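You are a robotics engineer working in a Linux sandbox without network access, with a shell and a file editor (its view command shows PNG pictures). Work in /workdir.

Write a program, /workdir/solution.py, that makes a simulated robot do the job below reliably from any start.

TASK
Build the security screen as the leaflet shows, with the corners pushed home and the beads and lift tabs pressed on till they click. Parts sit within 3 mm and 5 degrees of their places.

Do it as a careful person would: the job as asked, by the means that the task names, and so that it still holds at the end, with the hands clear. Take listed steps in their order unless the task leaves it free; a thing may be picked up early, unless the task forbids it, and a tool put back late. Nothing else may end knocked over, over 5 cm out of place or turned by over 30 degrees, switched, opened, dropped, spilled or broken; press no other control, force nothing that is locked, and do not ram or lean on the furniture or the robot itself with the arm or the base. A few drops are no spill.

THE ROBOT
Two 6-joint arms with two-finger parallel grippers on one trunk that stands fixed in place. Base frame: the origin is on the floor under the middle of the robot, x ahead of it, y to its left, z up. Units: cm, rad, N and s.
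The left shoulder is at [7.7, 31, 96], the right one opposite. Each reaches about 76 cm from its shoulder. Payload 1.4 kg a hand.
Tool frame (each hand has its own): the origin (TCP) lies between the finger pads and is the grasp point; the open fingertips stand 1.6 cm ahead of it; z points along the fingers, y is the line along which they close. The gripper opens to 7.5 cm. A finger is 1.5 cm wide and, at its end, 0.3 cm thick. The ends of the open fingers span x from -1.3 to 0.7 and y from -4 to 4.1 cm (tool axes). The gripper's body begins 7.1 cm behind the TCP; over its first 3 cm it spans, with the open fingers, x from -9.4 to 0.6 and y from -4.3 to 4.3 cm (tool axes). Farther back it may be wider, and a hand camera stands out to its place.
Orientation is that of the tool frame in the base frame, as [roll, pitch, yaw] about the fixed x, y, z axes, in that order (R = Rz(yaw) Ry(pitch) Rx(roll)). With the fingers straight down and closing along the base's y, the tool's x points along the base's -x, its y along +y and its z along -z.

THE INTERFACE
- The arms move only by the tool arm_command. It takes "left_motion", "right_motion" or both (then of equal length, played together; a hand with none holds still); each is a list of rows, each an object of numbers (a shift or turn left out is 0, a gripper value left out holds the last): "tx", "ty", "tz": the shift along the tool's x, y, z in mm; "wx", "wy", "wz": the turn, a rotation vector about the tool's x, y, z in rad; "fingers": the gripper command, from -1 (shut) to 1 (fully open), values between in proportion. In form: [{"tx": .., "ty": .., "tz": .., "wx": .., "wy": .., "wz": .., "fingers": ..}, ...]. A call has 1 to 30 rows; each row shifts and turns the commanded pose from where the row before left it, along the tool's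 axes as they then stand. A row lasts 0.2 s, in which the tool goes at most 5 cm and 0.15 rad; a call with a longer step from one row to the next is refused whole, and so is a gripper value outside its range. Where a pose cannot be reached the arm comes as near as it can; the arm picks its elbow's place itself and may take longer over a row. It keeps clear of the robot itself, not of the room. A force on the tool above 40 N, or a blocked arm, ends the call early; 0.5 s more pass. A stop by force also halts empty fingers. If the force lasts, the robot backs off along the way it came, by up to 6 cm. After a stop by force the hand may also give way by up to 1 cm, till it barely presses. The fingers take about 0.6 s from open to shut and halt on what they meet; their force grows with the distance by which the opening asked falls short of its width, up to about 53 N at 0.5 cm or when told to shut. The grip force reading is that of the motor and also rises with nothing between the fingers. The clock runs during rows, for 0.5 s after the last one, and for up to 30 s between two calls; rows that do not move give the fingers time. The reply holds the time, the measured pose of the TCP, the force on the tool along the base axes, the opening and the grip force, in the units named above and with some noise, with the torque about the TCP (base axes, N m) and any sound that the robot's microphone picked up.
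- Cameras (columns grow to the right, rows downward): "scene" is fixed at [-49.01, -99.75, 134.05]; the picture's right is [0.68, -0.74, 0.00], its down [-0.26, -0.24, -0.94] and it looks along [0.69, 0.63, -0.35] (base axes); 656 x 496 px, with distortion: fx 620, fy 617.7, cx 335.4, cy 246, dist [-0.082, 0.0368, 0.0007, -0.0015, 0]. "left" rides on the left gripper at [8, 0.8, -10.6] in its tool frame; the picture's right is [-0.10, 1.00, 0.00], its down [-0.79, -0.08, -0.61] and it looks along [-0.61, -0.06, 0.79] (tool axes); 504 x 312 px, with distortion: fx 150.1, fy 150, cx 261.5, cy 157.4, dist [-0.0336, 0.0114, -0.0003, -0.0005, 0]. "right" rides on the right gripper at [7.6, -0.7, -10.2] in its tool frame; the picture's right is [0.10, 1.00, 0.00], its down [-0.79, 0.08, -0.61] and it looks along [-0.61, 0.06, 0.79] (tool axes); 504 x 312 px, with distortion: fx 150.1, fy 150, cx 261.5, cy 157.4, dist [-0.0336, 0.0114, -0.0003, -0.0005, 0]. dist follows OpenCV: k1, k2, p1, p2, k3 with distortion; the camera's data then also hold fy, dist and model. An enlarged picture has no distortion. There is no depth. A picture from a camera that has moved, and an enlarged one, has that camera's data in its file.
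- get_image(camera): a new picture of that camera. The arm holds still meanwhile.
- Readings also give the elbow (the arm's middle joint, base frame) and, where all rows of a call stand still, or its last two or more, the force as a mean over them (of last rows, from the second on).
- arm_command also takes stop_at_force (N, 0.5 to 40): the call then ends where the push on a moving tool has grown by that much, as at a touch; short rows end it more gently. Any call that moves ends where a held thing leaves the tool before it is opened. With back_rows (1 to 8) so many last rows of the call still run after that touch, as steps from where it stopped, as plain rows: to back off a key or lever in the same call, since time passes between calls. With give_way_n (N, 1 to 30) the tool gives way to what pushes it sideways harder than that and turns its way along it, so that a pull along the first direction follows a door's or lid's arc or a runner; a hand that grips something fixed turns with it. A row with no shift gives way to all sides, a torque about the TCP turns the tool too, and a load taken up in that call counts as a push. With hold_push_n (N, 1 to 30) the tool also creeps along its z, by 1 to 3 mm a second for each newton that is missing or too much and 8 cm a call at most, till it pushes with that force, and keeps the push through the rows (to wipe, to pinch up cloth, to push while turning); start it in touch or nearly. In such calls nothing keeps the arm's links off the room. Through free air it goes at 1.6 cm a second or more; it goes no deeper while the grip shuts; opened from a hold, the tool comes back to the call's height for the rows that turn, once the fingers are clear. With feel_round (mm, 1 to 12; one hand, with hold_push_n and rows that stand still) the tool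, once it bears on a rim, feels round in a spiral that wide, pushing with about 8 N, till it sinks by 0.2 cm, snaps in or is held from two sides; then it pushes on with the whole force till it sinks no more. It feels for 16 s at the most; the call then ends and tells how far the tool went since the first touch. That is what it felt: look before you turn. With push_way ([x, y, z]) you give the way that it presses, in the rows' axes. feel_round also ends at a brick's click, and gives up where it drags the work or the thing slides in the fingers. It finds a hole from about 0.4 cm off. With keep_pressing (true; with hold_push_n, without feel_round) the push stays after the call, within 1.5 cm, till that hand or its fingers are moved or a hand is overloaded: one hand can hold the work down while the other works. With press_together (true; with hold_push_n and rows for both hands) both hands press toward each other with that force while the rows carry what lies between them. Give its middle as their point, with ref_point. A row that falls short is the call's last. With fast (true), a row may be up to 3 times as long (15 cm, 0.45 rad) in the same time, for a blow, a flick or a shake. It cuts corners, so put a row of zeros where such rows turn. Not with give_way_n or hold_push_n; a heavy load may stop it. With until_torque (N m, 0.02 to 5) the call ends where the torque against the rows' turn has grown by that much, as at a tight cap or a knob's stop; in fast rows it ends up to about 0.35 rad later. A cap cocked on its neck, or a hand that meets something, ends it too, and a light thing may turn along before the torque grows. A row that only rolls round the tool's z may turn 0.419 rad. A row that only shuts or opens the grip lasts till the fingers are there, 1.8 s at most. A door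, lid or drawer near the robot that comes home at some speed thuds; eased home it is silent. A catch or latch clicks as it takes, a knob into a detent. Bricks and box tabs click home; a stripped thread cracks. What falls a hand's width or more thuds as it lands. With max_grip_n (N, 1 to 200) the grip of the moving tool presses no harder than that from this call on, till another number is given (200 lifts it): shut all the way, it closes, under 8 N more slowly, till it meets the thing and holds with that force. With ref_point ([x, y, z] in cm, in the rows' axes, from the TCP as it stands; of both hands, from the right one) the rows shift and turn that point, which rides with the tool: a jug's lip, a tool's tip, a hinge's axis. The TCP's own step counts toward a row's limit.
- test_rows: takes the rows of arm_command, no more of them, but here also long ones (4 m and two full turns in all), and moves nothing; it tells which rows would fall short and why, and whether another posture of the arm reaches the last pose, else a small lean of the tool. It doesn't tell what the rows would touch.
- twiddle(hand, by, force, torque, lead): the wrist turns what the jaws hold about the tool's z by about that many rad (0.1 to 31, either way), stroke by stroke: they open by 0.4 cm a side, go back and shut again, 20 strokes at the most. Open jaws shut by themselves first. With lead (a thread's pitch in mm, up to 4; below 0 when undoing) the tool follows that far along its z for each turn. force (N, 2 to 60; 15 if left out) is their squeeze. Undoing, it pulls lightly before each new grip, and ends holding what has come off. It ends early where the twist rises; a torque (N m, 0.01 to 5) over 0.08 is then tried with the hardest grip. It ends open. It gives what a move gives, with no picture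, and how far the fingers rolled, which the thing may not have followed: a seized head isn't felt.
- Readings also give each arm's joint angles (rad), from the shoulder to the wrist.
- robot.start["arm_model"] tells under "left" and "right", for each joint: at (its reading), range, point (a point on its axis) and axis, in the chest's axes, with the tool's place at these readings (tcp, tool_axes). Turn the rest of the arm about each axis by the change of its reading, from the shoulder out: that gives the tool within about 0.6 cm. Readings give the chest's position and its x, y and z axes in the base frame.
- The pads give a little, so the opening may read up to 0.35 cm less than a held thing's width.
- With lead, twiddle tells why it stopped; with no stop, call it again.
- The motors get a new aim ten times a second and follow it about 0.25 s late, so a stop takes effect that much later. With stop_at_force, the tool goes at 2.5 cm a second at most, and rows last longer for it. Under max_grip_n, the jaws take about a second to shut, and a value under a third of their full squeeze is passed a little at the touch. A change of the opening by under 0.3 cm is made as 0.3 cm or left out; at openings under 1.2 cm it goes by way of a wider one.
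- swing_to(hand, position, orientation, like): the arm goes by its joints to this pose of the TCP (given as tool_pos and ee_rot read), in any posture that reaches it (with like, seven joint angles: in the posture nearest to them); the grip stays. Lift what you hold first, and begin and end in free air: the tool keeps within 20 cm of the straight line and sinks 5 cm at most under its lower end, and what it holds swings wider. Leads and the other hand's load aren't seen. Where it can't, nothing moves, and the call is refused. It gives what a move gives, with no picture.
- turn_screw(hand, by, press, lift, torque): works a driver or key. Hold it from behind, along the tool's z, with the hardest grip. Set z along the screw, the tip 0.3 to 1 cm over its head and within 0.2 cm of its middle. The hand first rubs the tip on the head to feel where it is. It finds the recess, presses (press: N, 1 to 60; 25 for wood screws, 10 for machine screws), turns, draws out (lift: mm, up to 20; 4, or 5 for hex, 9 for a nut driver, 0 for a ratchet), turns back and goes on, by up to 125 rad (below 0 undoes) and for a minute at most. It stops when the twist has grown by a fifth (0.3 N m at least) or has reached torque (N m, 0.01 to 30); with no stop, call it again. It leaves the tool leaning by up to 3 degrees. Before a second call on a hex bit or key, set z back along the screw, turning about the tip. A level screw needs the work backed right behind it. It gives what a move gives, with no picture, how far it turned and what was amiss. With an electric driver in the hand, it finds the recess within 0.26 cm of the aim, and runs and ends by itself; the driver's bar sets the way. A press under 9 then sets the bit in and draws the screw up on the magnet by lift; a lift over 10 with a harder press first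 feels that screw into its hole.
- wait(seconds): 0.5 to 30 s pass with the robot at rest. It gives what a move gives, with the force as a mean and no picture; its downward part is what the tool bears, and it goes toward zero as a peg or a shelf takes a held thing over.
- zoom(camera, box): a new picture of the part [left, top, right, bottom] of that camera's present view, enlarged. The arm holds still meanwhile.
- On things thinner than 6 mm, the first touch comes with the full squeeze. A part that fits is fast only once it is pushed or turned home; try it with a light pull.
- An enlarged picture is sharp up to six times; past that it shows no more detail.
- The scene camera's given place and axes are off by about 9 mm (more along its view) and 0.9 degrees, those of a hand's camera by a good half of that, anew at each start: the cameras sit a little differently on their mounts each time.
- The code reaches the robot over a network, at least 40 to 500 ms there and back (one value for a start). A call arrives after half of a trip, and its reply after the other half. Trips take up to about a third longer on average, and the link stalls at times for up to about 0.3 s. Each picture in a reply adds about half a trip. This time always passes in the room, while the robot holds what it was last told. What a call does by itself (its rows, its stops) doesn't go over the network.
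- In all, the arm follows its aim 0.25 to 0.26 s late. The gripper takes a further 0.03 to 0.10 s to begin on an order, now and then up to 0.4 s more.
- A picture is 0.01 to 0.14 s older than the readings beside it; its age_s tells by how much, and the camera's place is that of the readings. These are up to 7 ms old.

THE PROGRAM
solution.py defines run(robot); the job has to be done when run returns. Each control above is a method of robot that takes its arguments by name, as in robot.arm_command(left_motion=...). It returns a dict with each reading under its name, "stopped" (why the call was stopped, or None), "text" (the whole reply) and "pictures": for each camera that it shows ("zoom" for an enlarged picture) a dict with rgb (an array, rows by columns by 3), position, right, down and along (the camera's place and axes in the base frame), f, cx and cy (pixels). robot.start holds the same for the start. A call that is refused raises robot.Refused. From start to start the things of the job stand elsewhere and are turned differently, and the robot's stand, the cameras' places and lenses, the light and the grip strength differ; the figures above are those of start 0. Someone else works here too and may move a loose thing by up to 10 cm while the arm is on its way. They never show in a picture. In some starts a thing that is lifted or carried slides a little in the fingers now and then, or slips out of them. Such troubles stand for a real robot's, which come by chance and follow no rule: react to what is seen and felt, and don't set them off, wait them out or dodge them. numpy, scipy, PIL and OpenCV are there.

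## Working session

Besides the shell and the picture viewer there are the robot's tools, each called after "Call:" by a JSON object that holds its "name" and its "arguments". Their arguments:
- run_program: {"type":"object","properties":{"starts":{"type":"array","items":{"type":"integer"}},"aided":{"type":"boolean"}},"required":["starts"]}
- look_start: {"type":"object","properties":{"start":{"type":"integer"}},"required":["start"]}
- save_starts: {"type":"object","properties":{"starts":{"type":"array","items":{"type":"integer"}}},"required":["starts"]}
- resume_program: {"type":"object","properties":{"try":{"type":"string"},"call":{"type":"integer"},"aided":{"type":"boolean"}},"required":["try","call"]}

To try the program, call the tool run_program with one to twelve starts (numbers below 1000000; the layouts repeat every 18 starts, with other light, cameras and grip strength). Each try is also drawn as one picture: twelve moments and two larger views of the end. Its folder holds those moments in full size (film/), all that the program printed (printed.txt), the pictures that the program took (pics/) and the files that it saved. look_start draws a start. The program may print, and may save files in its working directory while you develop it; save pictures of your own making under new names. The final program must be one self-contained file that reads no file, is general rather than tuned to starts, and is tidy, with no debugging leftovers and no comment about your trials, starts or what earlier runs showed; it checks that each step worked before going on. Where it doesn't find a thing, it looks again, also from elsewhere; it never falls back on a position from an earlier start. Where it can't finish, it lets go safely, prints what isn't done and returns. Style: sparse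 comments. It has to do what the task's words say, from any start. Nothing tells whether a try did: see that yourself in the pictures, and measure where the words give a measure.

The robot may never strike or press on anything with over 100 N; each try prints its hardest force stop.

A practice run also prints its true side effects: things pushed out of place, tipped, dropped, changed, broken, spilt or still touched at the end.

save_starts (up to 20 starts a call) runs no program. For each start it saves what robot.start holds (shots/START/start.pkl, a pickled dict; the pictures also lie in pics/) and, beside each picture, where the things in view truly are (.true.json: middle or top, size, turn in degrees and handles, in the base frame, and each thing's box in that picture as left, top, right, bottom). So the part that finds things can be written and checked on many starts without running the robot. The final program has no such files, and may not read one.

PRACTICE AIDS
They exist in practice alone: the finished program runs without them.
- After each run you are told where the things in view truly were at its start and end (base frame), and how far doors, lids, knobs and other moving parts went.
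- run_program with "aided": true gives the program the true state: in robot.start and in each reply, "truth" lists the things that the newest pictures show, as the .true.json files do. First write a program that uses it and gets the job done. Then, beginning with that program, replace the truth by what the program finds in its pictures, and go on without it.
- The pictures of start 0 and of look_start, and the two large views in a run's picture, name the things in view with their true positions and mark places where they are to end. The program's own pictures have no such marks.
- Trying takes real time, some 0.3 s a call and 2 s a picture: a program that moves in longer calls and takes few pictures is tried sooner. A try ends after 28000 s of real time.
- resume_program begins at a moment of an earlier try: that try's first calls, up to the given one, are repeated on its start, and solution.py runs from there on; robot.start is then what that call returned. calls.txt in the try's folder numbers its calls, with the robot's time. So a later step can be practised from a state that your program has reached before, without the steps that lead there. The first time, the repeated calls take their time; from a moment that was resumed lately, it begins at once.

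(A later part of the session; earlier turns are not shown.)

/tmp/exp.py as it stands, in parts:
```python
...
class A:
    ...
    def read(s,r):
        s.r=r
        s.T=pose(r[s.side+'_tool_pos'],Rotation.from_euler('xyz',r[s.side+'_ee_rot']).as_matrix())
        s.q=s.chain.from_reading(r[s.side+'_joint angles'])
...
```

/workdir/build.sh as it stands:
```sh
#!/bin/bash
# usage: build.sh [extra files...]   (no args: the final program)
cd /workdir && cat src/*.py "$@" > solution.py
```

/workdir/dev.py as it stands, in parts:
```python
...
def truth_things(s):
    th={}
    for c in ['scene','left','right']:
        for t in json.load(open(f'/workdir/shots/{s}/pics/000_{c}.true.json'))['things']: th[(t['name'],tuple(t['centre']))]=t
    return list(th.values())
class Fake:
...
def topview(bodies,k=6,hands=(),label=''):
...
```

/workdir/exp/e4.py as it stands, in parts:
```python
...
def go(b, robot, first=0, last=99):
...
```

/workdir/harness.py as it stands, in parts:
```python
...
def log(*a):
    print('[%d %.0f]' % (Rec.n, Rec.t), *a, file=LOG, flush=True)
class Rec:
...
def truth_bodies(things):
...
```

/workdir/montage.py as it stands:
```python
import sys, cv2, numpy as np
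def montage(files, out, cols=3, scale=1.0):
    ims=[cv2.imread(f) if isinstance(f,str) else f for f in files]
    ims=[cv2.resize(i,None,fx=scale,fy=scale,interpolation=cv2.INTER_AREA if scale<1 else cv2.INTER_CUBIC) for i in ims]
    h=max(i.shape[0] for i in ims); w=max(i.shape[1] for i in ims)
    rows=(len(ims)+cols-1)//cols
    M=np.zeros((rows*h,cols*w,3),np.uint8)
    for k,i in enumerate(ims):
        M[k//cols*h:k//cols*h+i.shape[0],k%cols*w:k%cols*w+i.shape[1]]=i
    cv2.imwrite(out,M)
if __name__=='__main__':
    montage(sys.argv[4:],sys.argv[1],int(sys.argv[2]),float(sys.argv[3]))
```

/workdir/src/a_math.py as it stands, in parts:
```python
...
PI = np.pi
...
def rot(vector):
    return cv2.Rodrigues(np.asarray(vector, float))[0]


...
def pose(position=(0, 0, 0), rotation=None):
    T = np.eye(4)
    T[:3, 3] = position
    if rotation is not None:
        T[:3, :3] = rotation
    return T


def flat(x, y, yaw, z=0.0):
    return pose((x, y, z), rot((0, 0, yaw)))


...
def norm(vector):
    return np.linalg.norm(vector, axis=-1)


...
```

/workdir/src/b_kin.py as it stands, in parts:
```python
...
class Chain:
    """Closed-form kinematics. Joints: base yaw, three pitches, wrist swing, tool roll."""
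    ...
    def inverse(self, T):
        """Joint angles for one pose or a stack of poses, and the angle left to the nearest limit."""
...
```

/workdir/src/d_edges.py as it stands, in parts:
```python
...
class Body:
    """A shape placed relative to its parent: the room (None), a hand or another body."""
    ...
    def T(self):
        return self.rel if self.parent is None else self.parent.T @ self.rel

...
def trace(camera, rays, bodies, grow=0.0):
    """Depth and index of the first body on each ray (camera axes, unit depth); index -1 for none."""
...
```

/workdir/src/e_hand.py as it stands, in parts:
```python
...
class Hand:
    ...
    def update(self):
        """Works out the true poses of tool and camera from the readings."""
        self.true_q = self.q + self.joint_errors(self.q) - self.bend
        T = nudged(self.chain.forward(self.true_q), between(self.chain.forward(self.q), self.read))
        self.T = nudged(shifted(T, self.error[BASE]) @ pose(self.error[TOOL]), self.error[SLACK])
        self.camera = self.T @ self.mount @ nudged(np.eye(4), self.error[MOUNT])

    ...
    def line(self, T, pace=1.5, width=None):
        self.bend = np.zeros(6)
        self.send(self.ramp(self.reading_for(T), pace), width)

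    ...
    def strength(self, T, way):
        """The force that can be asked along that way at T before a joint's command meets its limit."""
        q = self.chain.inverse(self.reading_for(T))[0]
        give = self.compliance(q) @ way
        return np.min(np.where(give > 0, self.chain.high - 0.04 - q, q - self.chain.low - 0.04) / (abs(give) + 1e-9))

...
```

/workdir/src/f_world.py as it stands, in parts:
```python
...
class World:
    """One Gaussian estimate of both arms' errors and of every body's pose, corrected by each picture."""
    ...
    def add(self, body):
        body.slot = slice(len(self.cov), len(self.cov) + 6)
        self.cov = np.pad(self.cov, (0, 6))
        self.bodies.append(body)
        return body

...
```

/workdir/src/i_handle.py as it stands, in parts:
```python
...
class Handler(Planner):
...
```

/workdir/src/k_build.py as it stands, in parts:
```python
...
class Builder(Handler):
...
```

Call:
{"name": "resume_program", "arguments": {"try": "runs/008_start4", "call": 40, "aided": true}}

```text
start 4: the program crashed; ended at 53 s after 0 calls; force stops 0; side effects: none; picture: runs/012_start4/film.png
truly, at the start (base frame, cm): studded bottom rail middle [57.4, 5.3, 74.9], turned -80.0 degrees; plain top rail middle [42.3, 12.0, 74.7], turned 95.0 degrees; security mesh panel middle [45.6, -35.8, 82.9], turned -9.0 degrees; short screen rail middle [32.7, 13.4, 74.7], turned -120.0 degrees; short screen rail middle [65.2, 26.5, 74.7], turned -15.0 degrees; screen corner stake middle [28.3, 29.3, 74.7], turned -77.0 degrees; screen corner stake middle [63.7, 38.2, 74.7], turned -67.0 degrees; screen corner stake middle [40.3, 40.8, 74.7], turned -11.0 degrees; screen corner stake middle [48.5, 53.7, 74.7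], turned 74.0 degrees; short clamping bead middle [57.0, -17.7, 74.6], turned -4.0 degrees; short clamping bead middle [33.7, -13.2, 74.6], turned 27.0 degrees; long clamping bead middle [42.9, -27.2, 74.6], turned -5.0 degrees; long clamping bead middle [26.6, -36.9, 74.6], turned 89.0 degrees; lift tab middle [30.5, -35.6, 74.8], turned 92.0 degrees; lift tab middle [45.1, -5.9, 74.8], turned -119.0 degrees; slotted mesh stand middle [45.6, -36.0, 75.6], turned -99.0 degrees
truly, at the end (base frame, cm): studded bottom rail middle [57.4, 5.3, 74.9], turned -80.0 degrees; plain top rail middle [42.3, 12.0, 74.7], turned 95.0 degrees; security mesh panel middle [45.6, -35.8, 82.9], turned -9.0 degrees; short screen rail middle [32.7, 13.4, 74.7], turned -120.0 degrees; short screen rail middle [65.2, 26.5, 74.7], turned -15.0 degrees; screen corner stake middle [28.3, 29.3, 74.7], turned -77.0 degrees; screen corner stake middle [63.7, 38.2, 74.7], turned -67.0 degrees; screen corner stake middle [40.3, 40.8, 74.7], turned -11.0 degrees; screen corner stake middle [48.5, 53.7, 74.7], turned 74.0 degrees; short clamping bead middle [57.0, -17.7, 74.6], turned -4.0 degrees; short clamping bead middle [33.7, -13.2, 74.6], turned 27.0 degrees; long clamping bead middle [42.9, -27.2, 74.6], turned -5.0 degrees; long clamping bead middle [26.6, -36.9, 74.6], turned 89.0 degrees; lift tab middle [30.5, -35.6, 74.8], turned 92.0 degrees; lift tab middle [45.1, -5.9, 74.8], turned -119.0 degrees; slotted mesh stand middle [45.6, -36.0, 75.6], turned -99.0 degrees
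Traceback (most recent call last):
  File "solution.py", line 1572, in run
    go(Builder(w), robot)
    ~~^^^^^^^^^^^^^^^^^^^
  File "solution.py", line 1562, in go
    f(*a); break
    ~^^^^
  File "solution.py", line 1308, in fit_corner
    corner = self.spare(seat, self.back_up(seat, onto, way, [self.station(rail[:3, 3] + reach * way, way)]))
                              ~~~~~~~~~~~~^^^^^^^^^^^^^^^^^^^^^^^^^^^^^^^^^^^^^^^^^^^^^^^^^^^^^^^^^^^^^^^^^
  File "solution.py", line 1296, in back_up
    self.clear(area, [base])
    ~~~~~~~~~~^^^^^^^^^^^^^^
  File "solution.py", line 1163, in clear
    self.relay(body, [(self.world.left, self.fitting(body, all_grips(self.world.group(body))))], dots)
    ~~~~~~~~~~^^^^^^^^^^^^^^^^^^^^^^^^^^^^^^^^^^^^^^^^^^^^^^^^^^^^^^^^^^^^^^^^^^^^^^^^^^^^^^^^^^^^^^^^
  File "solution.py", line 1503, in g
    log(n, *map(_fmt, a)); return f(self, *a, **k)
                                  ~^^^^^^^^^^^^^^^
  File "solution.py", line 1111, in relay
    poses, cost = self.free_places(body, keep_off=keep_off)
                  ~~~~~~~~~~~~~~~~^^^^^^^^^^^^^^^^^^^^^^^^^
  File "solution.py", line 1092, in free_places
    placed = carry(moves, np.c_[dots, np.full(len(dots), TOP)])
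  File "solution.py", line 807, in carry
    return np.concatenate([world, np.broadcast_to(dots[:, 3:], world.shape[:2] + (1,))], -1)
                                  ~~~~~~~~~~~~~~~^^^^^^^^^^^^^^^^^^^^^^^^^^^^^^^^^^^^^
ValueError: operands could not be broadcast together with remapped shapes [original->remapped]: (39,0)  and requested shape (1500,39,1)
```

```bash
cd /workdir; d=$(ls -d runs/* | tail -1) && wc $d/log.txt && head -90 $d/log.txt | cut -c1-200
```

```text
  2  22 131 runs/012_start4/log.txt
[40 0] === STEP 0 fit_corner ['bottom left corner', 'bottom rail'] cpu 0
[40 0] relay <short rail [32.8 13.3]> [[left,[..280]]] ..
```

```bash
cd /workdir && sed -i 's/np.broadcast_to(dots\[:, 3:\], world.shape\[:2\] + (1,))/np.tile(dots[:, 3:], (len(T), 1, 1))/' src/g_plan.py && cat > mock.py <<'EOF'
"""Kinematic stand-in for planning tests: no pictures, no contacts."""
exec(open('/workdir/dev.py').read())
class Mock:
    Refused=RuntimeError
    def __init__(s,start):
        s.start=s.last=start; s.T={}; s.w={'left':7.5,'right':7.5}; s.stop=0
        s.ch={k:Chain(start['arm_model'][k],np.array(start['chest position'])) for k in s.w}
        for k in s.w: s.T[k]=pose(start[k+'_tool_pos'],Rotation.from_euler('xyz',start[k+'_ee_rot']).as_matrix())
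    def arm_command(s,**a):
        r=dict(stopped=None,text=''); Rec.n+=1
        for k in s.w:
            for row in a.get(k+'_motion',[]):
                t,v=np.array([row['tx'],row['ty'],row['tz']])/10,np.array([row['wx'],row['wy'],row['wz']])
                assert norm(t)<=5 and norm(v)<=0.15,(t,v)
                s.T[k]=s.T[k]@pose(t,rot(v)); Rec.t+=0.2
                if s.ch[k].inverse(s.T[k])[1]<0: log('OUT OF REACH',s.ch[k].inverse(s.T[k]))
                if 'fingers' in row: s.w[k]=(row['fingers']+1)*3.75 or s.stop
            q=np.zeros(7); c=s.ch[k]; q[c.used]=(c.inverse(s.T[k])[0]-c.zero)*c.sign
            r.update({k+'_tool_pos':s.T[k][:3,3],k+'_ee_rot':Rotation.from_matrix(s.T[k][:3,:3]).as_euler('xyz'),k+'_joint angles':q,k+'_width':s.w[k]})
        Rec.t+=0.8
        return r
def _look(self,hand,*a,wide=True,**k): self.pictures=[]; Mock.pics+=len(a)+wide
Mock.pics=0
World.look=_look
World.agreement=lambda *a,**k:(1,10)
_close=Handler.close_on
def _c(self,hand,body,width,*a,**k): self.world.robot.stop=width-0.08; return _close(self,hand,body,width,*a,**k)
Handler.close_on=_c
def _drive(self,hand,home,ahead,*a): log('   strength %.0f'%hand.strength(home,ahead)); hand.line(home)
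Builder.drive=_drive
exec(open('/workdir/exp/trace.py').read())
Hand.settle=lambda s,T,*a,**k:(s.line(T),0)[1]
def make(n,fence):
    r=Mock(Fake(n).start); w=World(r)
    for b in truth_bodies(truth_things(n))+[Body('fence',flat(*fence,-PI/2,74))]: w.add(b)
    return Builder(w)
EOF
cat > /tmp/m1.py <<'EOF'
exec(open('/workdir/mock.py').read())
exec(open('/workdir/exp/e4.py').read())
checkpoint=lambda *a:None
def refind(b): raise
b=make(4,(35.31,1.98)); ims=[]
try:
    for i in range(7):
        go(b,None,i,i+1); ims.append(topview(b.world.bodies,4,b.world.hands))
finally:
    ims.append(topview(b.world.bodies,4,b.world.hands)); montage(ims,'/workdir/v/a.png',3)
EOF
python /tmp/m1.py 2>&1 | grep -v watch | tail -70
```

```text
[177 299]    agree corner 1.00 10
[183 310]    agree corner 1.00 10
[183 310]    agree top rail 1.00 10
[188 316]    agree corner 1.00 10
[188 316]    agree top rail 1.00 10
[189 317]    agree corner 1.00 10
[189 317]    agree top rail 1.00 10
[189 317] drive left T([33.6 35.1 75.9] yaw -90) [ 0. -1. -0.] 15 [-0.  0.  0. -0. -0.  0.]
[189 317]    strength 92
[190 318]    agree corner 1.00 10
[190 318]    agree top rail 1.00 10
[192 321]    agree top rail 1.00 10
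[192 321] === STEP 5 fit_corner ['top right corner', 'top rail'] cpu 4
[192 321] pick left <top rail [34.7 22.3]> grip(w2.0 c0.1 at [6.2 0.  2. ] tilt 0)
[193 322]    agree top rail 1.00 10
[198 328] put left T([35.3 25.5 74. ] yaw -90) [ 0.  -0.6  0. ]
[200 336]    agree top rail 1.00 10
[206 344]    agree top rail 1.00 10
[206 344] push_on <corner [63.7 38.2]> top right corner top rail [-1.  0.  0.] [..20]
[206 344] relay <corner [63.7 38.2]> [[left,[..17]]] ..
[206 344] pick left <corner [63.7 38.2]> grip(w5.4 c0.3 at [ 1.7 -0.4  1.9] tilt 21)
[207 349]    agree corner 1.00 10
[212 356] put left T([53.7 41.8 74. ] yaw -65)
[213 357]    agree corner 1.00 10
[217 362]    agree corner 1.00 10
[217 362] pick left <corner [55.9 40.9]> grip(w5.4 c-0.5 at [-0.   1.7  1.8] tilt 0)
[218 366]    agree corner 1.00 10
[224 374]    agree corner 1.00 10
[224 374]    agree top rail 1.00 10
[229 380]    agree corner 1.00 10
[229 380]    agree top rail 1.00 10
[230 381]    agree corner 1.00 10
[230 381]    agree top rail 1.00 10
[230 381] drive left T([37.  38.5 75.8] yaw -90) [ 0. -1.  0.] 15 [-0.  0.  0. -0. -0. -0.]
[230 381]    strength 91
[231 382]    agree corner 1.00 10
[231 382]    agree top rail 1.00 10
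[233 384]    agree top rail 1.00 10
[233 384] === STEP 6 fit_top [] cpu 5
[233 384] relay <top rail [35.9 25.5]> [[left,[..280]]] ..
[233 384] pick left <top rail [35.9 25.5]> grip(w2.0 c0.1 at [0. 0. 2.] tilt -0)
[234 391]    agree top rail 1.00 10
[239 397] put left T([45.9 49.6 74. ] yaw -19)
[240 400]    agree top rail 1.00 10
[244 405]    agree top rail 1.00 10
[244 405] pick left <studded rail [55.2 10.9]> grip(w2.0 c1.2 at [-3.  -0.   2.1] tilt 7)
[245 408]    agree studded rail 1.00 10
[250 415] put left T([35.7 12.5 74. ] yaw 0) [ 0.  -0.6  0. ]
[251 419]    agree studded rail 1.00 10
[257 426]    agree studded rail 1.00 10
[257 426] push_on <top rail [46.1 50.2]> top rail bottom rail [-0. -1. -0.] [..40]
[257 426] relay <top rail [46.1 50.2]> [[left,[..20]]] ..
[257 426] pick left <top rail [46.1 50.2]> grip(w2.0 c0.1 at [-0.1 -0.   2.1] tilt 7)
[258 430]    agree top rail 1.00 10
[263 436] put left T([54.  42.4 74. ] yaw -69)
[264 439]    agree top rail 1.00 10
[268 444]    agree top rail 1.00 10
[268 444] pick left <top rail [54.6 42.6]> grip(w2.0 c-0.0 at [ 0. -0.  2.] tilt -0)
[269 450]    agree top rail 1.00 10
[275 460]    agree top rail 1.00 10
[275 460]    agree studded rail 1.00 10
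[280 466]    agree top rail 1.00 10
[280 466]    agree studded rail 1.00 10
[281 467]    agree top rail 1.00 10
[281 467]    agree studded rail 1.00 10
[281 467] drive left T([35.7 31.5 76. ] yaw -180) [ 0. -1.  0.] 22 [-0.  0.  0. -0. -0. -0.]
[281 467]    strength 84
[282 468]    agree top rail 1.00 10
[282 468]    agree studded rail 1.00 10
[284 471]    agree studded rail 1.00 10
```

```bash
cd /workdir && ./build.sh harness.py exp/trace.py exp/e4.py
```

```text
(no output)
```

Call:
{"name": "resume_program", "arguments": {"try": "runs/008_start4", "call": 40, "aided": true}}

```text
start 4: the program ran to its end; ended at 450 s after 382 calls; force stops 0; side effects: none; picture: runs/013_start4/film.png
truly, at the start (base frame, cm): studded bottom rail middle [57.4, 5.3, 74.9], turned -80.0 degrees; plain top rail middle [42.3, 12.0, 74.7], turned 95.0 degrees; security mesh panel middle [45.6, -35.8, 82.9], turned -9.0 degrees; short screen rail middle [32.7, 13.4, 74.7], turned -120.0 degrees; short screen rail middle [65.2, 26.5, 74.7], turned -15.0 degrees; screen corner stake middle [28.3, 29.3, 74.7], turned -77.0 degrees; screen corner stake middle [63.7, 38.2, 74.7], turned -67.0 degrees; screen corner stake middle [40.3, 40.8, 74.7], turned -11.0 degrees; screen corner stake middle [48.5, 53.7, 74.7], turned 74.0 degrees; short clamping bead middle [57.0, -17.7, 74.6], turned -4.0 degrees; short clamping bead middle [33.7, -13.2, 74.6], turned 27.0 degrees; long clamping bead middle [42.9, -27.2, 74.6], turned -5.0 degrees; long clamping bead middle [26.6, -36.9, 74.6], turned 89.0 degrees; lift tab middle [30.5, -35.6, 74.8], turned 92.0 degrees; lift tab middle [45.1, -5.9, 74.8], turned -119.0 degrees; slotted mesh stand middle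 [45.6, -36.0, 75.6], turned -99.0 degrees
truly, at the end (base frame, cm): studded bottom rail middle [38.0, 22.1, 74.9], turned -89.0 degrees; plain top rail middle [60.2, 49.7, 74.7], turned -159.0 degrees; security mesh panel middle [45.6, -35.8, 82.9], turned -9.0 degrees; short screen rail middle [49.9, 9.8, 74.7], turned 0.0 degrees; short screen rail middle [47.7, 34.3, 74.7], turned 178.0 degrees; screen corner stake middle [39.0, 33.5, 74.7], turned -91.0 degrees; screen corner stake middle [63.7, 38.2, 74.7], turned -67.0 degrees; screen corner stake middle [39.3, 10.4, 74.7], turned 2.0 degrees; screen corner stake middle [48.5, 53.7, 74.7], turned 74.0 degrees; short clamping bead middle [57.0, -17.7, 74.6], turned -4.0 degrees; short clamping bead middle [33.7, -13.2, 74.6], turned 27.0 degrees; long clamping bead middle [42.9, -27.2, 74.6], turned -5.0 degrees; long clamping bead middle [26.6, -36.9, 74.6], turned 89.0 degrees; lift tab middle [30.5, -35.6, 74.8], turned 92.0 degrees; lift tab middle [45.1, -5.9, 74.8], turned -119.0 degrees; slotted mesh stand middle [45.6, -36.0, 75.6], turned -99.0 degrees
FAILED 0 the top rail is not where it was
FAILED 3 the studded rail is not where it was
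FAILED 3 the studded rail is not where it was
FAILED 3 the studded rail is not where it was
```

```bash
cd /workdir; d=$(ls -d runs/* | tail -1) && wc $d/log.txt && head -100 $d/log.txt | sed 's/  */ /g' | cut -c1-200
```

```text
  291  3842 21290 runs/013_start4/log.txt
[40 0] === STEP 0 fit_corner ['bottom left corner', 'bottom rail'] cpu 1
[40 0] relay <short rail [32.8 13.3]> [[left,[..280]]] ..
[40 0] pick left <short rail [32.8 13.3]> grip(w2.0 c0.0 at [0. 0. 2.] tilt -0)
[43 58] fit left [-0.18 0.14 -0.15 0.57 0.54 0.13]
[43 58] agree short rail 0.91 15
[46 61] settle [-0.08 -0.01 -0.02 0.05 -0.04 -0.15] push [ 0.31 0.02 -1.12]
[49 63] fit left [-0. 0.07 -0.02 -0.01 0.01 -0.04] short rail [-0.07 0.1 -0.02 -0.01 0.01 0.23]
[50 65] put left T([27.5 -0.4 74. ] yaw -90)
[53 67] fit left [ 0. 0.23 -0.11 0.11 -0.09 -0.01] short rail [ 0.01 0.26 -0.1 0.05 -0.12 -0.01]
[53 67] agree short rail 0.90 16
[58 73] settle [-0.02 -0.02 0.1 -0.13 -0.03 -0.16] push [ 0.17 0.31 -2.11]
[62 76] fit left [-0.02 0.01 -0.1 0.05 -0.03 0.01]
[62 76] agree short rail 0.84 16
[62 76] relay <corner [40.4 40.6]> [[left,[..66]]] ..
[62 76] pick left <corner [40.4 40.6]> grip(w5.4 c0.0 at [1.7 0. 1.8] tilt 0)
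[65 81] fit left [ 0.14 -0.12 0.25 -0.25 -0.17 0.12] corner [-0.11 -0.04 0. 0. 0. 0.34]
[65 81] agree corner 0.86 34
[68 85] settle [-0.03 0.05 -0.03 0.04 0.17 0.04] push [ 0.32 -0.19 -1.29]
[71 87] fit left [-0.01 0. -0.02 0.01 0.04 -0.02]
[72 89] put left T([28.5 48.9 74. ] yaw -0)
[75 91] fit left [ 0.01 -0.03 -0.01 0.02 0.03 -0.06]
[75 91] agree corner 0.85 24
[77 94] settle [ 0.02 -0.06 0.04 -0.1 0.26 -0.06] push [ 0.71 -0.45 -2.26]
[81 97] fit left [ 0.02 0.03 -0.03 -0.04 -0.16 0.05]
[81 97] agree corner 0.82 32
[81 97] relay <top rail [42.4 11.9]> [[left,[..280]]] ..
[81 97] pick left <top rail [42.4 11.9]> grip(w2.0 c0.3 at [0.4 0. 2.1] tilt 21)
[85 106] fit left [ 0.1 0.1 0.03 0.06 0.06 -0.02] top rail [-0.38 -0.06 0. -0. -0. -0.17]
[85 106] agree top rail 0.36 15
[85 106] FAILED the top rail is not where it was
[86 106] reply: None ['taken']
[86 106] REFOUND <top rail [42. 11.8]> <top rail [41.2 19.7]>
[86 106] === STEP 0 fit_corner ['bottom left corner', 'bottom rail'] cpu 3
[86 106] relay <top rail [41.2 19.7]> [[left,[..280]]] ..
[86 106] pick left <top rail [41.2 19.7]> grip(w2.0 c0.5 at [0.6 0. 2.1] tilt 28)
[89 109] fit left [-0.08 -0.15 0.07 -0.24 0.12 0.02] top rail [ 0.1 0.01 0. 0. 0. -0.01]
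[89 109] agree top rail 0.90 9
[92 113] settle [-0.04 0.04 -0.04 -0.09 0.05 -0.22] push [ 0.23 -0.99 -2.1 ]
[95 115] fit left [ 0.02 0.03 -0.02 0. -0.09 0.04]
[96 116] put left T([59.9 49.9 74. ] yaw -159)
[99 121] fit left [-0.1 -0.19 0.08 -0.32 -0.18 -0.01] top rail [-0.08 -0.21 0.09 -0.47 -0.26 -0.14] corner [ 0.11 0.06 0. 0. 0. -0.4 ] corner [0.05 0.1 0. 0. 0. 0.23]
[99 121] agree top rail 0.90 11
[101 124] settle [-0.04 -0.09 -0. -0.15 0.12 -0.37] push [ 0.87 0.69 -0.66]
[105 128] fit left [-0.03 0.04 -0.05 0.01 -0.01 0.04]
[105 128] agree top rail 0.90 9
[105 128] pick left <studded rail [57.4 5.3]> grip(w2.0 c0.5 at [-0.6 0. 2.1] tilt 28)
[108 134] fit left [ 0.04 0.15 -0.04 0.3 0.17 -0.17]
[108 134] agree studded rail 0.91 10
[113 139] settle [-0.04 -0.03 -0.09 -0.15 0.04 0.16] push [-0.61 0.13 0.18]
[116 141] fit left [-0. 0.01 -0.05 0.05 -0.02 0.01]
[117 143] put left T([35.4 22.2 74. ] yaw -90) [-0. -0.6 0. ]
[120 145] fit left [ 0.01 -0.1 0.14 -0.11 0.06 0.05] studded rail [ 0.01 -0.1 0.03 -0.26 0.13 0.02]
[120 145] agree studded rail 0.90 10
[123 149] settle [-0.08 0.01 0.02 -0. 0.32 0.08] push [ 0.61 -1.13 -2.68]
[126 152] settle [-0.02 0.02 0.04 -0.01 -0.02 -0.03] push [ 0.61 -0.8 -2.55]
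[130 155] fit left [ 0.02 -0.03 0.01 -0.08 -0.01 -0.04] studded rail [ 0.11 -0.01 0. -0. 0. 0.05]
[130 155] agree studded rail 0.91 10
[130 155] push_on <corner [28.3 29.2]> bottom left corner bottom rail [1. 0. 0.] [..20]
[130 155] pick left <corner [28.3 29.2]> grip(w5.4 c-0.5 at [0. 1.7 1.8] tilt 0)
[133 162] fit left [-0.06 0.08 -0.05 0.17 0.05 0.14]
[133 162] agree corner 0.85 36
[135 165] settle [ 0.03 0.07 0.01 0.13 -0. -0.22] push [ 0.64 -0.96 -3.66]
[138 167] fit left [ 0.09 0.06 0.08 -0.02 -0.12 0.06] corner [ 0.14 -0.04 0.07 -0.02 -0.12 -0.73]
[142 170] fit left [ 0.01 0.03 0.03 0.01 -0.3 0.17] top rail [ 0.09 0.04 0. -0. 0. -0.04]
[142 170] agree corner 0.82 30
[142 170] agree studded rail 0.91 12
[144 174] settle [-0.1 0.01 0.01 -0.01 -0.01 -0.02] push [ 0.15 -0.39 -1.64]
[149 177] fit left [-0.03 0.03 -0.02 0.01 0.07 0.05]
[149 177] agree corner 0.81 29
[149 177] agree studded rail 0.91 15
[149 177] watch off [-0.12 3.19 -0.02 0.01 0.07 0.15]
[149 177] truth screen corner stake [37.0, 36.8, 74.7] -90.0 0 | mine [36.97 36.63 74.68] -89.8 0.1
[149 177] truth studded bottom rail [36.0, 22.3, 74.9] -90.0 0 | mine [36. 22.13 74.95] -89.9 0.0
[151 179] settle [ 0.02 0.04 0. 0.11 -0.04 0.04] push [ 0.45 -0.46 -2.32]
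[153 179] fit left [ 0. -0.01 -0.01 -0.01 0.04 0. ]
[153 179] agree corner 0.75 28
[153 179] agree studded rail 0.91 16
[153 179] watch off [ 0.02 2.72 -0.01 0.1 -0. 0.09]
[153 179] truth screen corner stake [37.1, 36.3, 74.7] -90.0 0 | mine [37.1 36.17 74.69] -89.9 0.1
[153 179] truth studded bottom rail [36.0, 22.3, 74.9] -90.0 0 | mine [35.98 22.15 74.95] -90.0 0.0
[153 179] drive left T([37.1 35.3 75.8] yaw -90) [ 0. -1. 0.] 15 [-0.15 -0.34 -0.22 -0. 0. -0. ]
[154 181] press 0.0 off [ 0.01 2.45 -0.03 0.09 -0.11 0.09] push [ 0.33 -0.52 -1.89] w 5.29
[155 182] press 0.0 off [ 0.04 2.12 -0.04 -0.04 -0. 0.04] push [ 0.28 -0.48 -1.62] w 5.29
[156 183] press 0.0 off [ 0.04 1.85 -0.02 -0.04 -0.06 -0.19] push [ 0.28 -0.47 -1.61] w 5.29
[157 183] press 0.0 off [-0.08 1.63 -0.01 -0.05 0.05 -0.19] push [ 0.32 -0.49 -1.7 ] w 5.29
[158 184] press 0.0 off [-0.06 1.43 -0.02 -0.06 0.06 -0.19] push [ 0.32 -0.5 -1.64] w 5.29
[159 185] press 0.0 off [ 0.04 0.97 -0.04 -0.08 0. -0.3 ] push [ 0.33 -0.43 -1.48] w 5.29
[160 186] press 0.0 off [ 0. 0.5 -0.03 -0.12 0. 0.22] push [ 0.22 -0.34 -1.26] w 5.29
[161 187] press 3.5 off [-0.13 -0.09 0.01 -0.27 0.15 0.04] push [ 0.18 -3.42 -1.31] w 5.29
[162 188] press 7.0 off [-0.04 -0.14 0.04 0.69 -0.29 -0.23] push [ 0.29 -7.61 -2.25] w 5.29
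[163 189] press 10.5 off [ 0.02 -0.12 0.04 0.89 -0.11 -0.35] push [ 0.47 -11.36 -2.62] w 5.29
[164 190] press 14.0 off [ 0.06 -0.06 0.06 0.98 -0.11 -0.24] push [ 0.47 -15.03 -2.43] w 5.29
[165 191] press 15.0 off [ 0.04 -0.04 0.03 0.72 -0.13 -0.23] push [ 0.61 -16.29 -2.36] w 5.29
[166 193] press 6.0 off [-0.03 -0.04 -0.02 0.62 0.02 -0.47] push [ 0.12 -5.6 -0.05] w 5.29
[167 194] press 0.5 off [ 0.04 0.16 -0.02 0.66 -0.16 -0.38] push [-0.02 -0.57 -0.11] w 5.29
[169 194] fit left [ 0.02 -0.06 0. -0.01 -0.01 -0.11]
[169 194] agree corner 0.77 21
[169 194] agree studded rail 0.90 17
[169 194] watch off [ 0.01 0.06 -0.02 0.65 -0.18 -0.15]
[169 194] truth screen corner stake [37.2, 33.6, 74.7] -90.0 1 | mine [37.13 33.56 74.66] -90.3 0.7
```

```bash
cd /workdir && d=$(ls -d runs/* | tail -1) && tail -n +101 $d/log.txt | grep -v "truth\|settle" | sed 's/  */ /g' | cut -c1-170 | awk '/fit/&&NF<13{next} /agree/&&$(NF-1)>0.7{next} {print}' | tail -n +28
```

```text
[242 267] fit left [-0.1 0.05 0.01 0.12 0.2 0.14] studded rail [ 0.06 -0.11 0. -0. -0. 0.1 ]
[250 276] put left T([48.3 12.4 74. ] yaw 0) [ 0. -0.6 0. ]
[253 280] fit left [-0.03 0.05 0.06 0.25 -0.26 -0.01] studded rail [-0.02 0.08 0.06 0.31 -0.11 0.01]
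[261 288] push_on <short rail [65.1 26.3]> left rail bottom rail [-0. -1. -0.] [..120]
[261 288] pick left <short rail [65.1 26.3]> grip(w2.0 c1.2 at [1.3 0. 2.1] tilt 35)
[264 291] fit left [ 0.1 -0.13 0.13 -0.27 0.04 0.04] short rail [-0.09 0.1 0. 0. 0. -0.22]
[274 301] fit left [-0.04 0.01 -0.06 -0.22 0.17 -0.07] studded rail [ 0.08 -0.06 0. -0. 0. 0.05] short rail [-0.04 -0.19 -0.06 0.16 0.17 -0.07]
[282 308] fit left [ 0.11 -0.01 0.01 0.01 -0.14 0.32] studded rail [-0.12 0.01 0. 0. -0. -0.25] short rail [ 0.11 0.03 0.01 0.01 -0.14 0.62]
[282 308] watch off [ 0.28 3.05 0.01 0.01 -0.14 0.85]
[287 312] watch off [ 0.15 2.79 0.01 -0.06 -0.07 -0.43]
[287 312] drive left T([35.4 20.9 76. ] yaw 90) [ 0. -1. -0.] 15 [-0.31 -0.4 0.02 -0.01 0. -0. ]
[288 313] press 0.0 off [-0.13 2.35 0.02 0.02 -0.13 0.37] push [-0.03 -0.69 -0.68] w 1.91
[289 314] press 0.0 off [-0.14 1.95 -0.01 -0.01 0.02 0.33] push [-0.06 -0.8 -0.91] w 1.91
[290 315] press 0.0 off [-0.15 1.48 0.01 -0.13 -0.02 -0.21] push [-0.03 -0.73 -0.81] w 1.91
[291 316] press 0.0 off [-0.09 0.8 -0.01 -0.16 0.01 -0.16] push [ 0.02 -0.59 -0.74] w 1.91
[292 317] press 0.0 off [-0.08 0.2 0. -0.19 0.03 -0.16] push [ 0.14 -0.67 -1.19] w 1.91
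[293 318] press 3.5 off [-0.06 -0.32 0.02 -0.16 0.3 0.14] push [ 0.33 -4.07 -1.72] w 1.91
[294 319] press 7.0 off [-0.09 -0.39 0.1 0.58 0.27 0.4 ] push [ 0.74 -8.87 -4.11] w 1.91
[295 320] press 10.5 off [-0.13 -0.35 0.06 0.69 0.49 0.56] push [ 0.89 -12.76 -4.47] w 1.91
[296 321] press 14.0 off [-0.07 -0.32 0.02 0.67 0.31 0.24] push [ 1.04 -16.36 -4.6 ] w 1.91
[297 322] press 15.0 off [-0.03 -0.29 0.01 0.63 0.17 -0.04] push [ 1.1 -17.75 -4.72] w 1.91
[298 323] press 6.0 off [ 0.03 -0.24 0.03 0.53 0.12 0.02] push [ 0.03 -5.64 -0.27] w 1.91
[299 325] press 0.5 off [ 0.06 -0.24 0.05 0.55 0.14 0.17] push [ 0.01 -0.56 -0.35] w 1.91
[301 325] watch off [ 0.07 -0.05 0.05 0.54 -0.02 -0.53]
[305 327] pick left <studded rail [48.5 13.1]> grip(w2.0 c0.5 at [-3. 0. 2.1] tilt 7)
[308 333] fit left [-0.01 0.07 0.09 0.38 -0.08 -0.04] studded rail [ 0.02 -0.14 0. 0. -0. 0.27]
[315 340] put left T([37.4 21.9 74. ] yaw -90) [-0.6 -0. 0. ]
[327 353] fit left [-0.01 -0.02 -0. 0.01 0. 0.03] studded rail [0.17 0.12 0. 0. 0. 0.19]
[327 353] agree studded rail 0.46 23
[327 353] push_on <short rail [28.2 -0.5]> right rail bottom rail [-0. -1. -0.] [..120]
[327 353] pick left <short rail [28.2 -0.5]> grip(w2.0 c-0.5 at [-2.1 0. 2.1] tilt 7)
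[330 356] fit left [-0.09 0.23 -0.17 0.15 0.09 -0.09] studded rail [ 0.02 -0.21 0. -0. 0. 0.15]
[340 368] fit left [-0.04 -0.16 0.25 -0.01 -0.2 -0.27] studded rail [ 0.01 -0.12 0. 0. 0. 0.41] short rail [-0.01 -0.17 0.31 0.06 -0.36 -0.29]
[340 368] agree studded rail 0.32 18
[340 368] FAILED the studded rail is not where it was
[344 372] reply: None ['taken']
[344 372] relay <short rail [50.1 9.8]> [[left,[..280]]] ..
[344 372] pick left <short rail [50.1 9.8]> grip(w2.0 c0.0 at [-0.1 0. 2.1] tilt 7)
[356 383] put left T([31.9 51.6 74. ] yaw -33)
[359 387] fit left [-0. -0.08 -0.02 -0.77 0.15 0.48] short rail [-0.04 -0.08 0. -0.68 0.17 0.48]
[368 395] fit left [ 0.04 -0.01 -0.04 -0.07 -0.12 -0.03] short rail [-0.04 0.13 0. 0. 0. -0.15]
[368 395] push_on <short rail [32.2 52.2]> right rail bottom rail [-0. -1. -0.] [..120]
[368 395] pick left <short rail [32.2 52.2]> grip(w2.0 c-0.5 at [-2.1 0. 2.1] tilt 7)
[376 401] fit left [-0. 0.02 0.01 0.21 0.03 -0.07] short rail [ 0.1 0.03 0. 0.2 0.04 -1.01]
[380 407] fit left [ 0.04 0.13 0.04 0.58 -0.14 -0. ] studded rail [-0.04 -0.13 0. 0. 0. 0.17] short rail [ 0.04 0.15 0.09 0.68 0.02 -0.01]
[380 407] agree studded rail 0.39 18
[380 407] FAILED the studded rail is not where it was
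[384 411] reply: None ['taken']
[384 411] relay <short rail [50.3 9.8]> [[left,[..280]]] ..
[384 411] pick left <short rail [50.3 9.8]> grip(w2.0 c0.0 at [-0.1 0. 2.1] tilt 7)
[387 413] fit left [-0.11 -0.08 0.02 0.12 0.01 -0.17] short rail [-0.12 0.01 0. 0. 0. -0.11]
[393 420] put left T([32.5 52.2 74. ] yaw -29)
[396 424] fit left [ 0. -0.06 0.03 -0.73 0.11 0.33] short rail [-0.03 -0.07 0.04 -0.66 0.12 0.32]
[405 432] push_on <short rail [32.7 52.9]> right rail bottom rail [-0. -1. -0.] [..120]
[405 432] pick left <short rail [32.7 52.9]> grip(w2.0 c-0.5 at [-2.1 0. 2.1] tilt 7)
[414 440] fit left [ 0. 0.01 0. 0.17 0.05 -0.07] short rail [ 0.11 0.04 -0. 0.17 0.05 -0.61]
[418 446] fit left [-0.04 0.07 -0.02 0.55 -0.04 -0.17] short rail [-0.07 0.08 0.02 0.67 0.07 -0.2 ]
[418 446] agree studded rail 0.33 19
[418 446] FAILED the studded rail is not where it was
[422 450] reply: None ['taken']
```

```bash
cd /workdir && d=$(ls -d runs/* | tail -1) && grep -A3 "watch off" $d/log.txt | grep -v "^--" | grep "^\[\(23\|30\)" | sed 's/  */ /g' | cut -c1-170; python montage.py v/a.png 2 0.8 $d/ov/{0301_l_1,0304_l_1,0327_l_0,0340_l_0}*
```

```text
[235 261] watch off [ 0.03 0.01 -0.06 0.31 -0.1 -0.35]
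[235 261] truth screen corner stake [33.6, 36.8, 74.7] -180.0 0 | mine [33.55 36.67 74.63] 179.9 0.3
[235 261] truth studded bottom rail [34.7, 25.5, 74.9] 90.0 0 | mine [34.68 25.36 74.95] 90.2 0.0
[239 264] fit left [ 0.02 -0.02 -0.02 -0.03 -0.01 -0.05]
[301 325] watch off [ 0.07 -0.05 0.05 0.54 -0.02 -0.53]
[301 325] truth short screen rail [36.1, 22.0, 74.8] -90.0 0 | mine [36.08 21.87 74.75] -90.2 0.5
[301 325] truth studded bottom rail [48.5, 13.2, 74.9] 0.0 0 | mine [48.46 13.11 74.95] 0.4 0.0
[305 327] fit left [-0.03 -0.04 -0.04 -0.03 0.06 -0.05][ WARN:0@0.009] global loadsave.cpp:275 findDecoder imread_('runs/013_start4/ov/0304_l_1*'): can't open/read file: check file path/integrity
Traceback (most recent call last):
  File "/workdir/montage.py", line 12, in <module>
    montage(sys.argv[4:],sys.argv[1],int(sys.argv[2]),float(sys.argv[3]))
    ~~~~~~~^^^^^^^^^^^^^^^^^^^^^^^^^^^^^^^^^^^^^^^^^^^^^^^^^^^^^^^^^^^^^^
  File "/workdir/montage.py", line 4, in montage
    ims=[cv2.resize(i,None,fx=scale,fy=scale,interpolation=cv2.INTER_AREA if scale<1 else cv2.INTER_CUBIC) for i in ims]
         ~~~~~~~~~~^^^^^^^^^^^^^^^^^^^^^^^^^^^^^^^^^^^^^^^^^^^^^^^^^^^^^^^^^^^^^^^^^^^^^^^^^^^^^^^^^^^^^^^
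cv2.error: OpenCV(4.12.0) /io/opencv/modules/imgproc/src/resize.cpp:4208: error: (-215:Assertion failed) !ssize.empty() in function 'resize'
```

View /workdir/v/a.png

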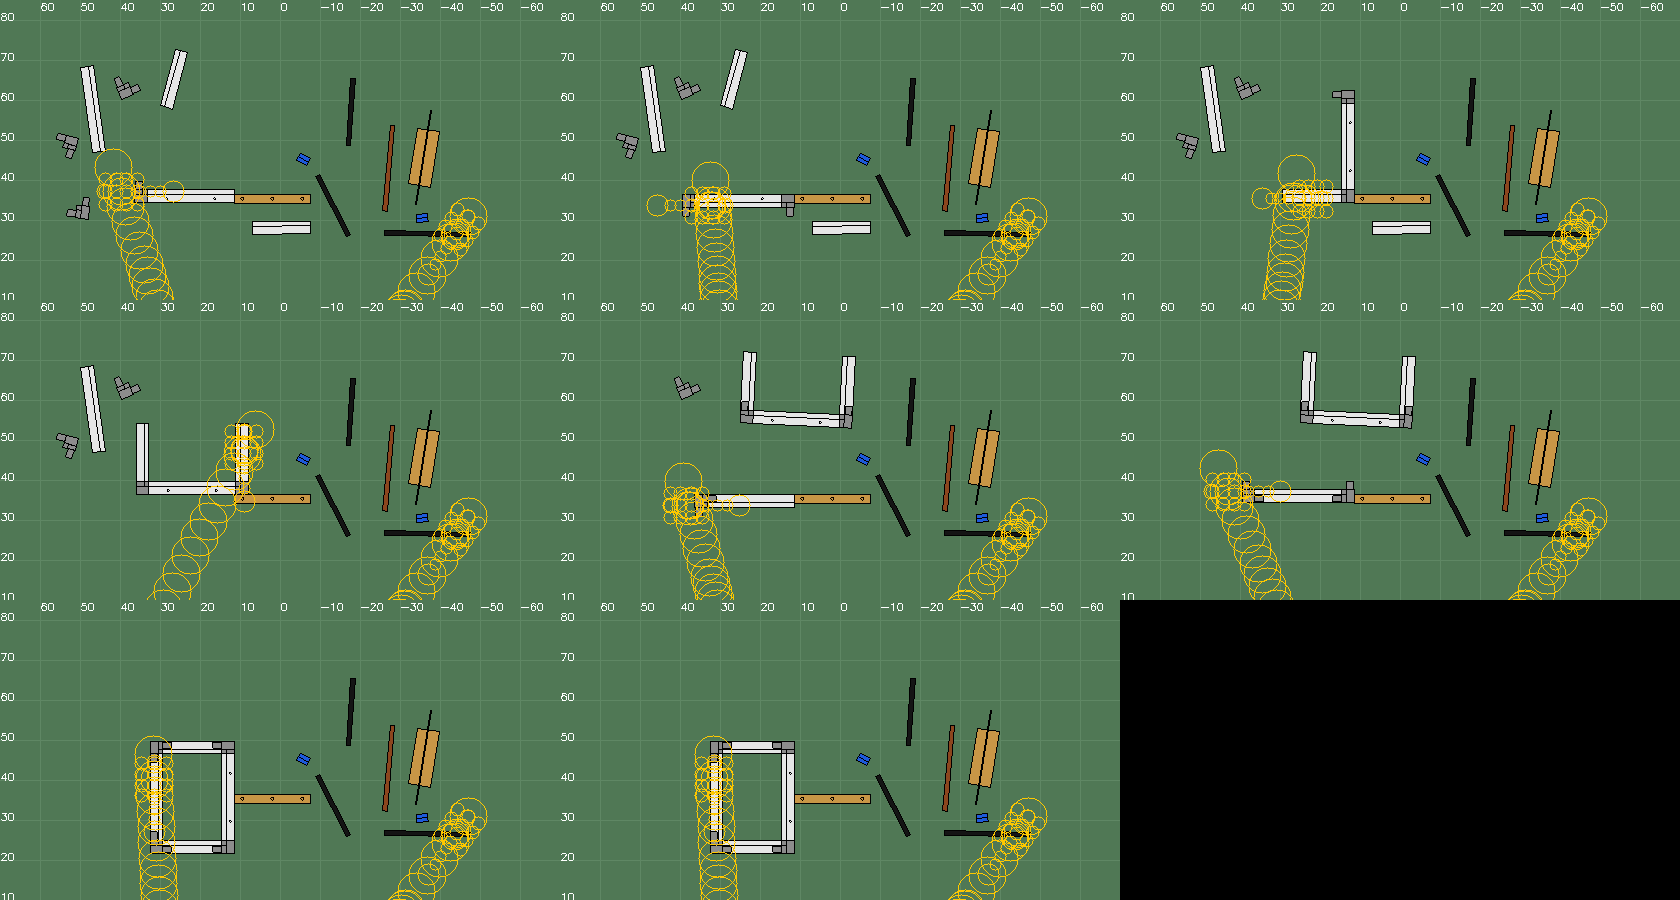

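```bash
cd /workdir && d=$(ls -d runs/* | tail -1) && python montage.py v/a.png 2 0.7 $d/ov/{0301_l_1,0308_l_0,0327_l_0,0340_l_0}*
```

```text
(no output)
```

View /workdir/v/a.png

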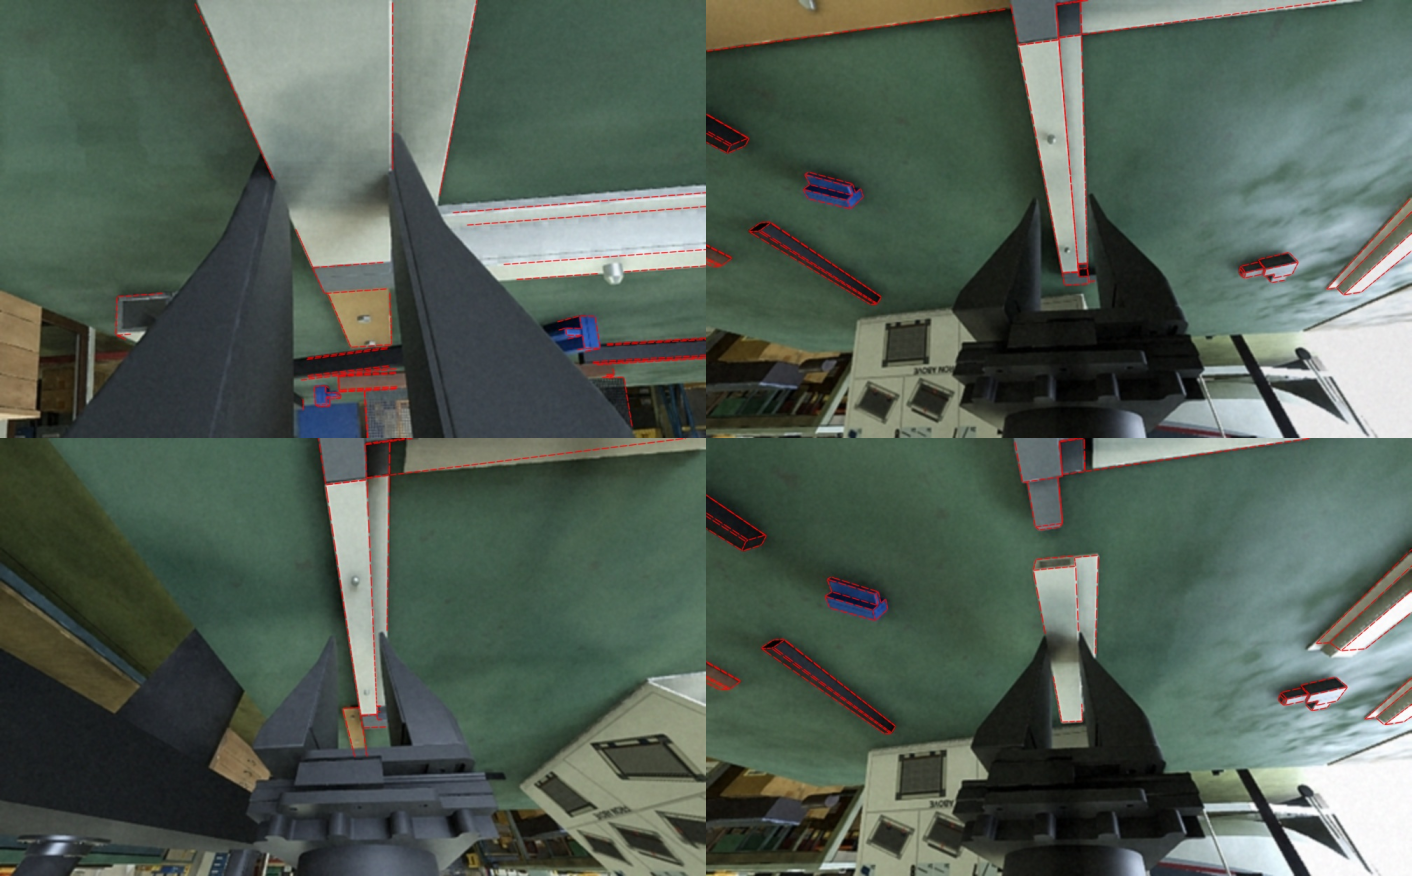

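```bash
cd /workdir && d=$(ls -d runs/* | tail -1) && awk -F'[[ ]' '$2>=305 && $2<=327' $d/log.txt | sed 's/  */ /g' | cut -c1-170; ls $d/ov | grep "^03[12]"; python montage.py v/a.png 2 0.7 $d/ov/031* $d/ov/0327_l_1*
```

```text
[305 327] fit left [-0.03 -0.04 -0.04 -0.03 0.06 -0.05]
[305 327] agree studded rail 0.86 38
[305 327] === STEP 3 fit_side ['right rail'] cpu 11
[305 327] pick left <studded rail [48.5 13.1]> grip(w2.0 c0.5 at [-3. 0. 2.1] tilt 7)
[308 333] fit left [-0.01 0.07 0.09 0.38 -0.08 -0.04] studded rail [ 0.02 -0.14 0. 0. -0. 0.27]
[308 333] agree studded rail 0.87 24
[311 336] settle [-0. -0.01 0.06 0.1 -0.08 -0.11] push [-0.11 -0.49 -0.69]
[314 338] fit left [-0. -0.01 -0.01 -0.04 0.04 -0.01]
[315 340] put left T([37.4 21.9 74. ] yaw -90) [-0.6 -0. 0. ]
[318 344] fit left [ 0. -0.04 -0.02 -0.13 0.12 -0.04]
[318 344] agree studded rail 0.71 23
[320 347] settle [ 0.08 0. 0.02 -0.03 -0.16 -0.24] push [ 0.34 -0.19 -0.52]
[323 350] settle [-0.11 0.04 -0.02 -0.04 -0.16 0.05] push [-0.51 -0.27 1.38]
[327 353] fit left [-0.01 -0.02 -0. 0.01 0. 0.03] studded rail [0.17 0.12 0. 0. 0. 0.19]
[327 353] agree studded rail 0.46 23
[327 353] push_on <short rail [28.2 -0.5]> right rail bottom rail [-0. -1. -0.] [..120]
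[327 353] pick left <short rail [28.2 -0.5]> grip(w2.0 c-0.5 at [-2.1 0. 2.1] tilt 7)
0314_l_0.jpg
0318_l_0.jpg
0318_l_1.jpg
0327_l_0.jpg
0327_l_1.jpg
```

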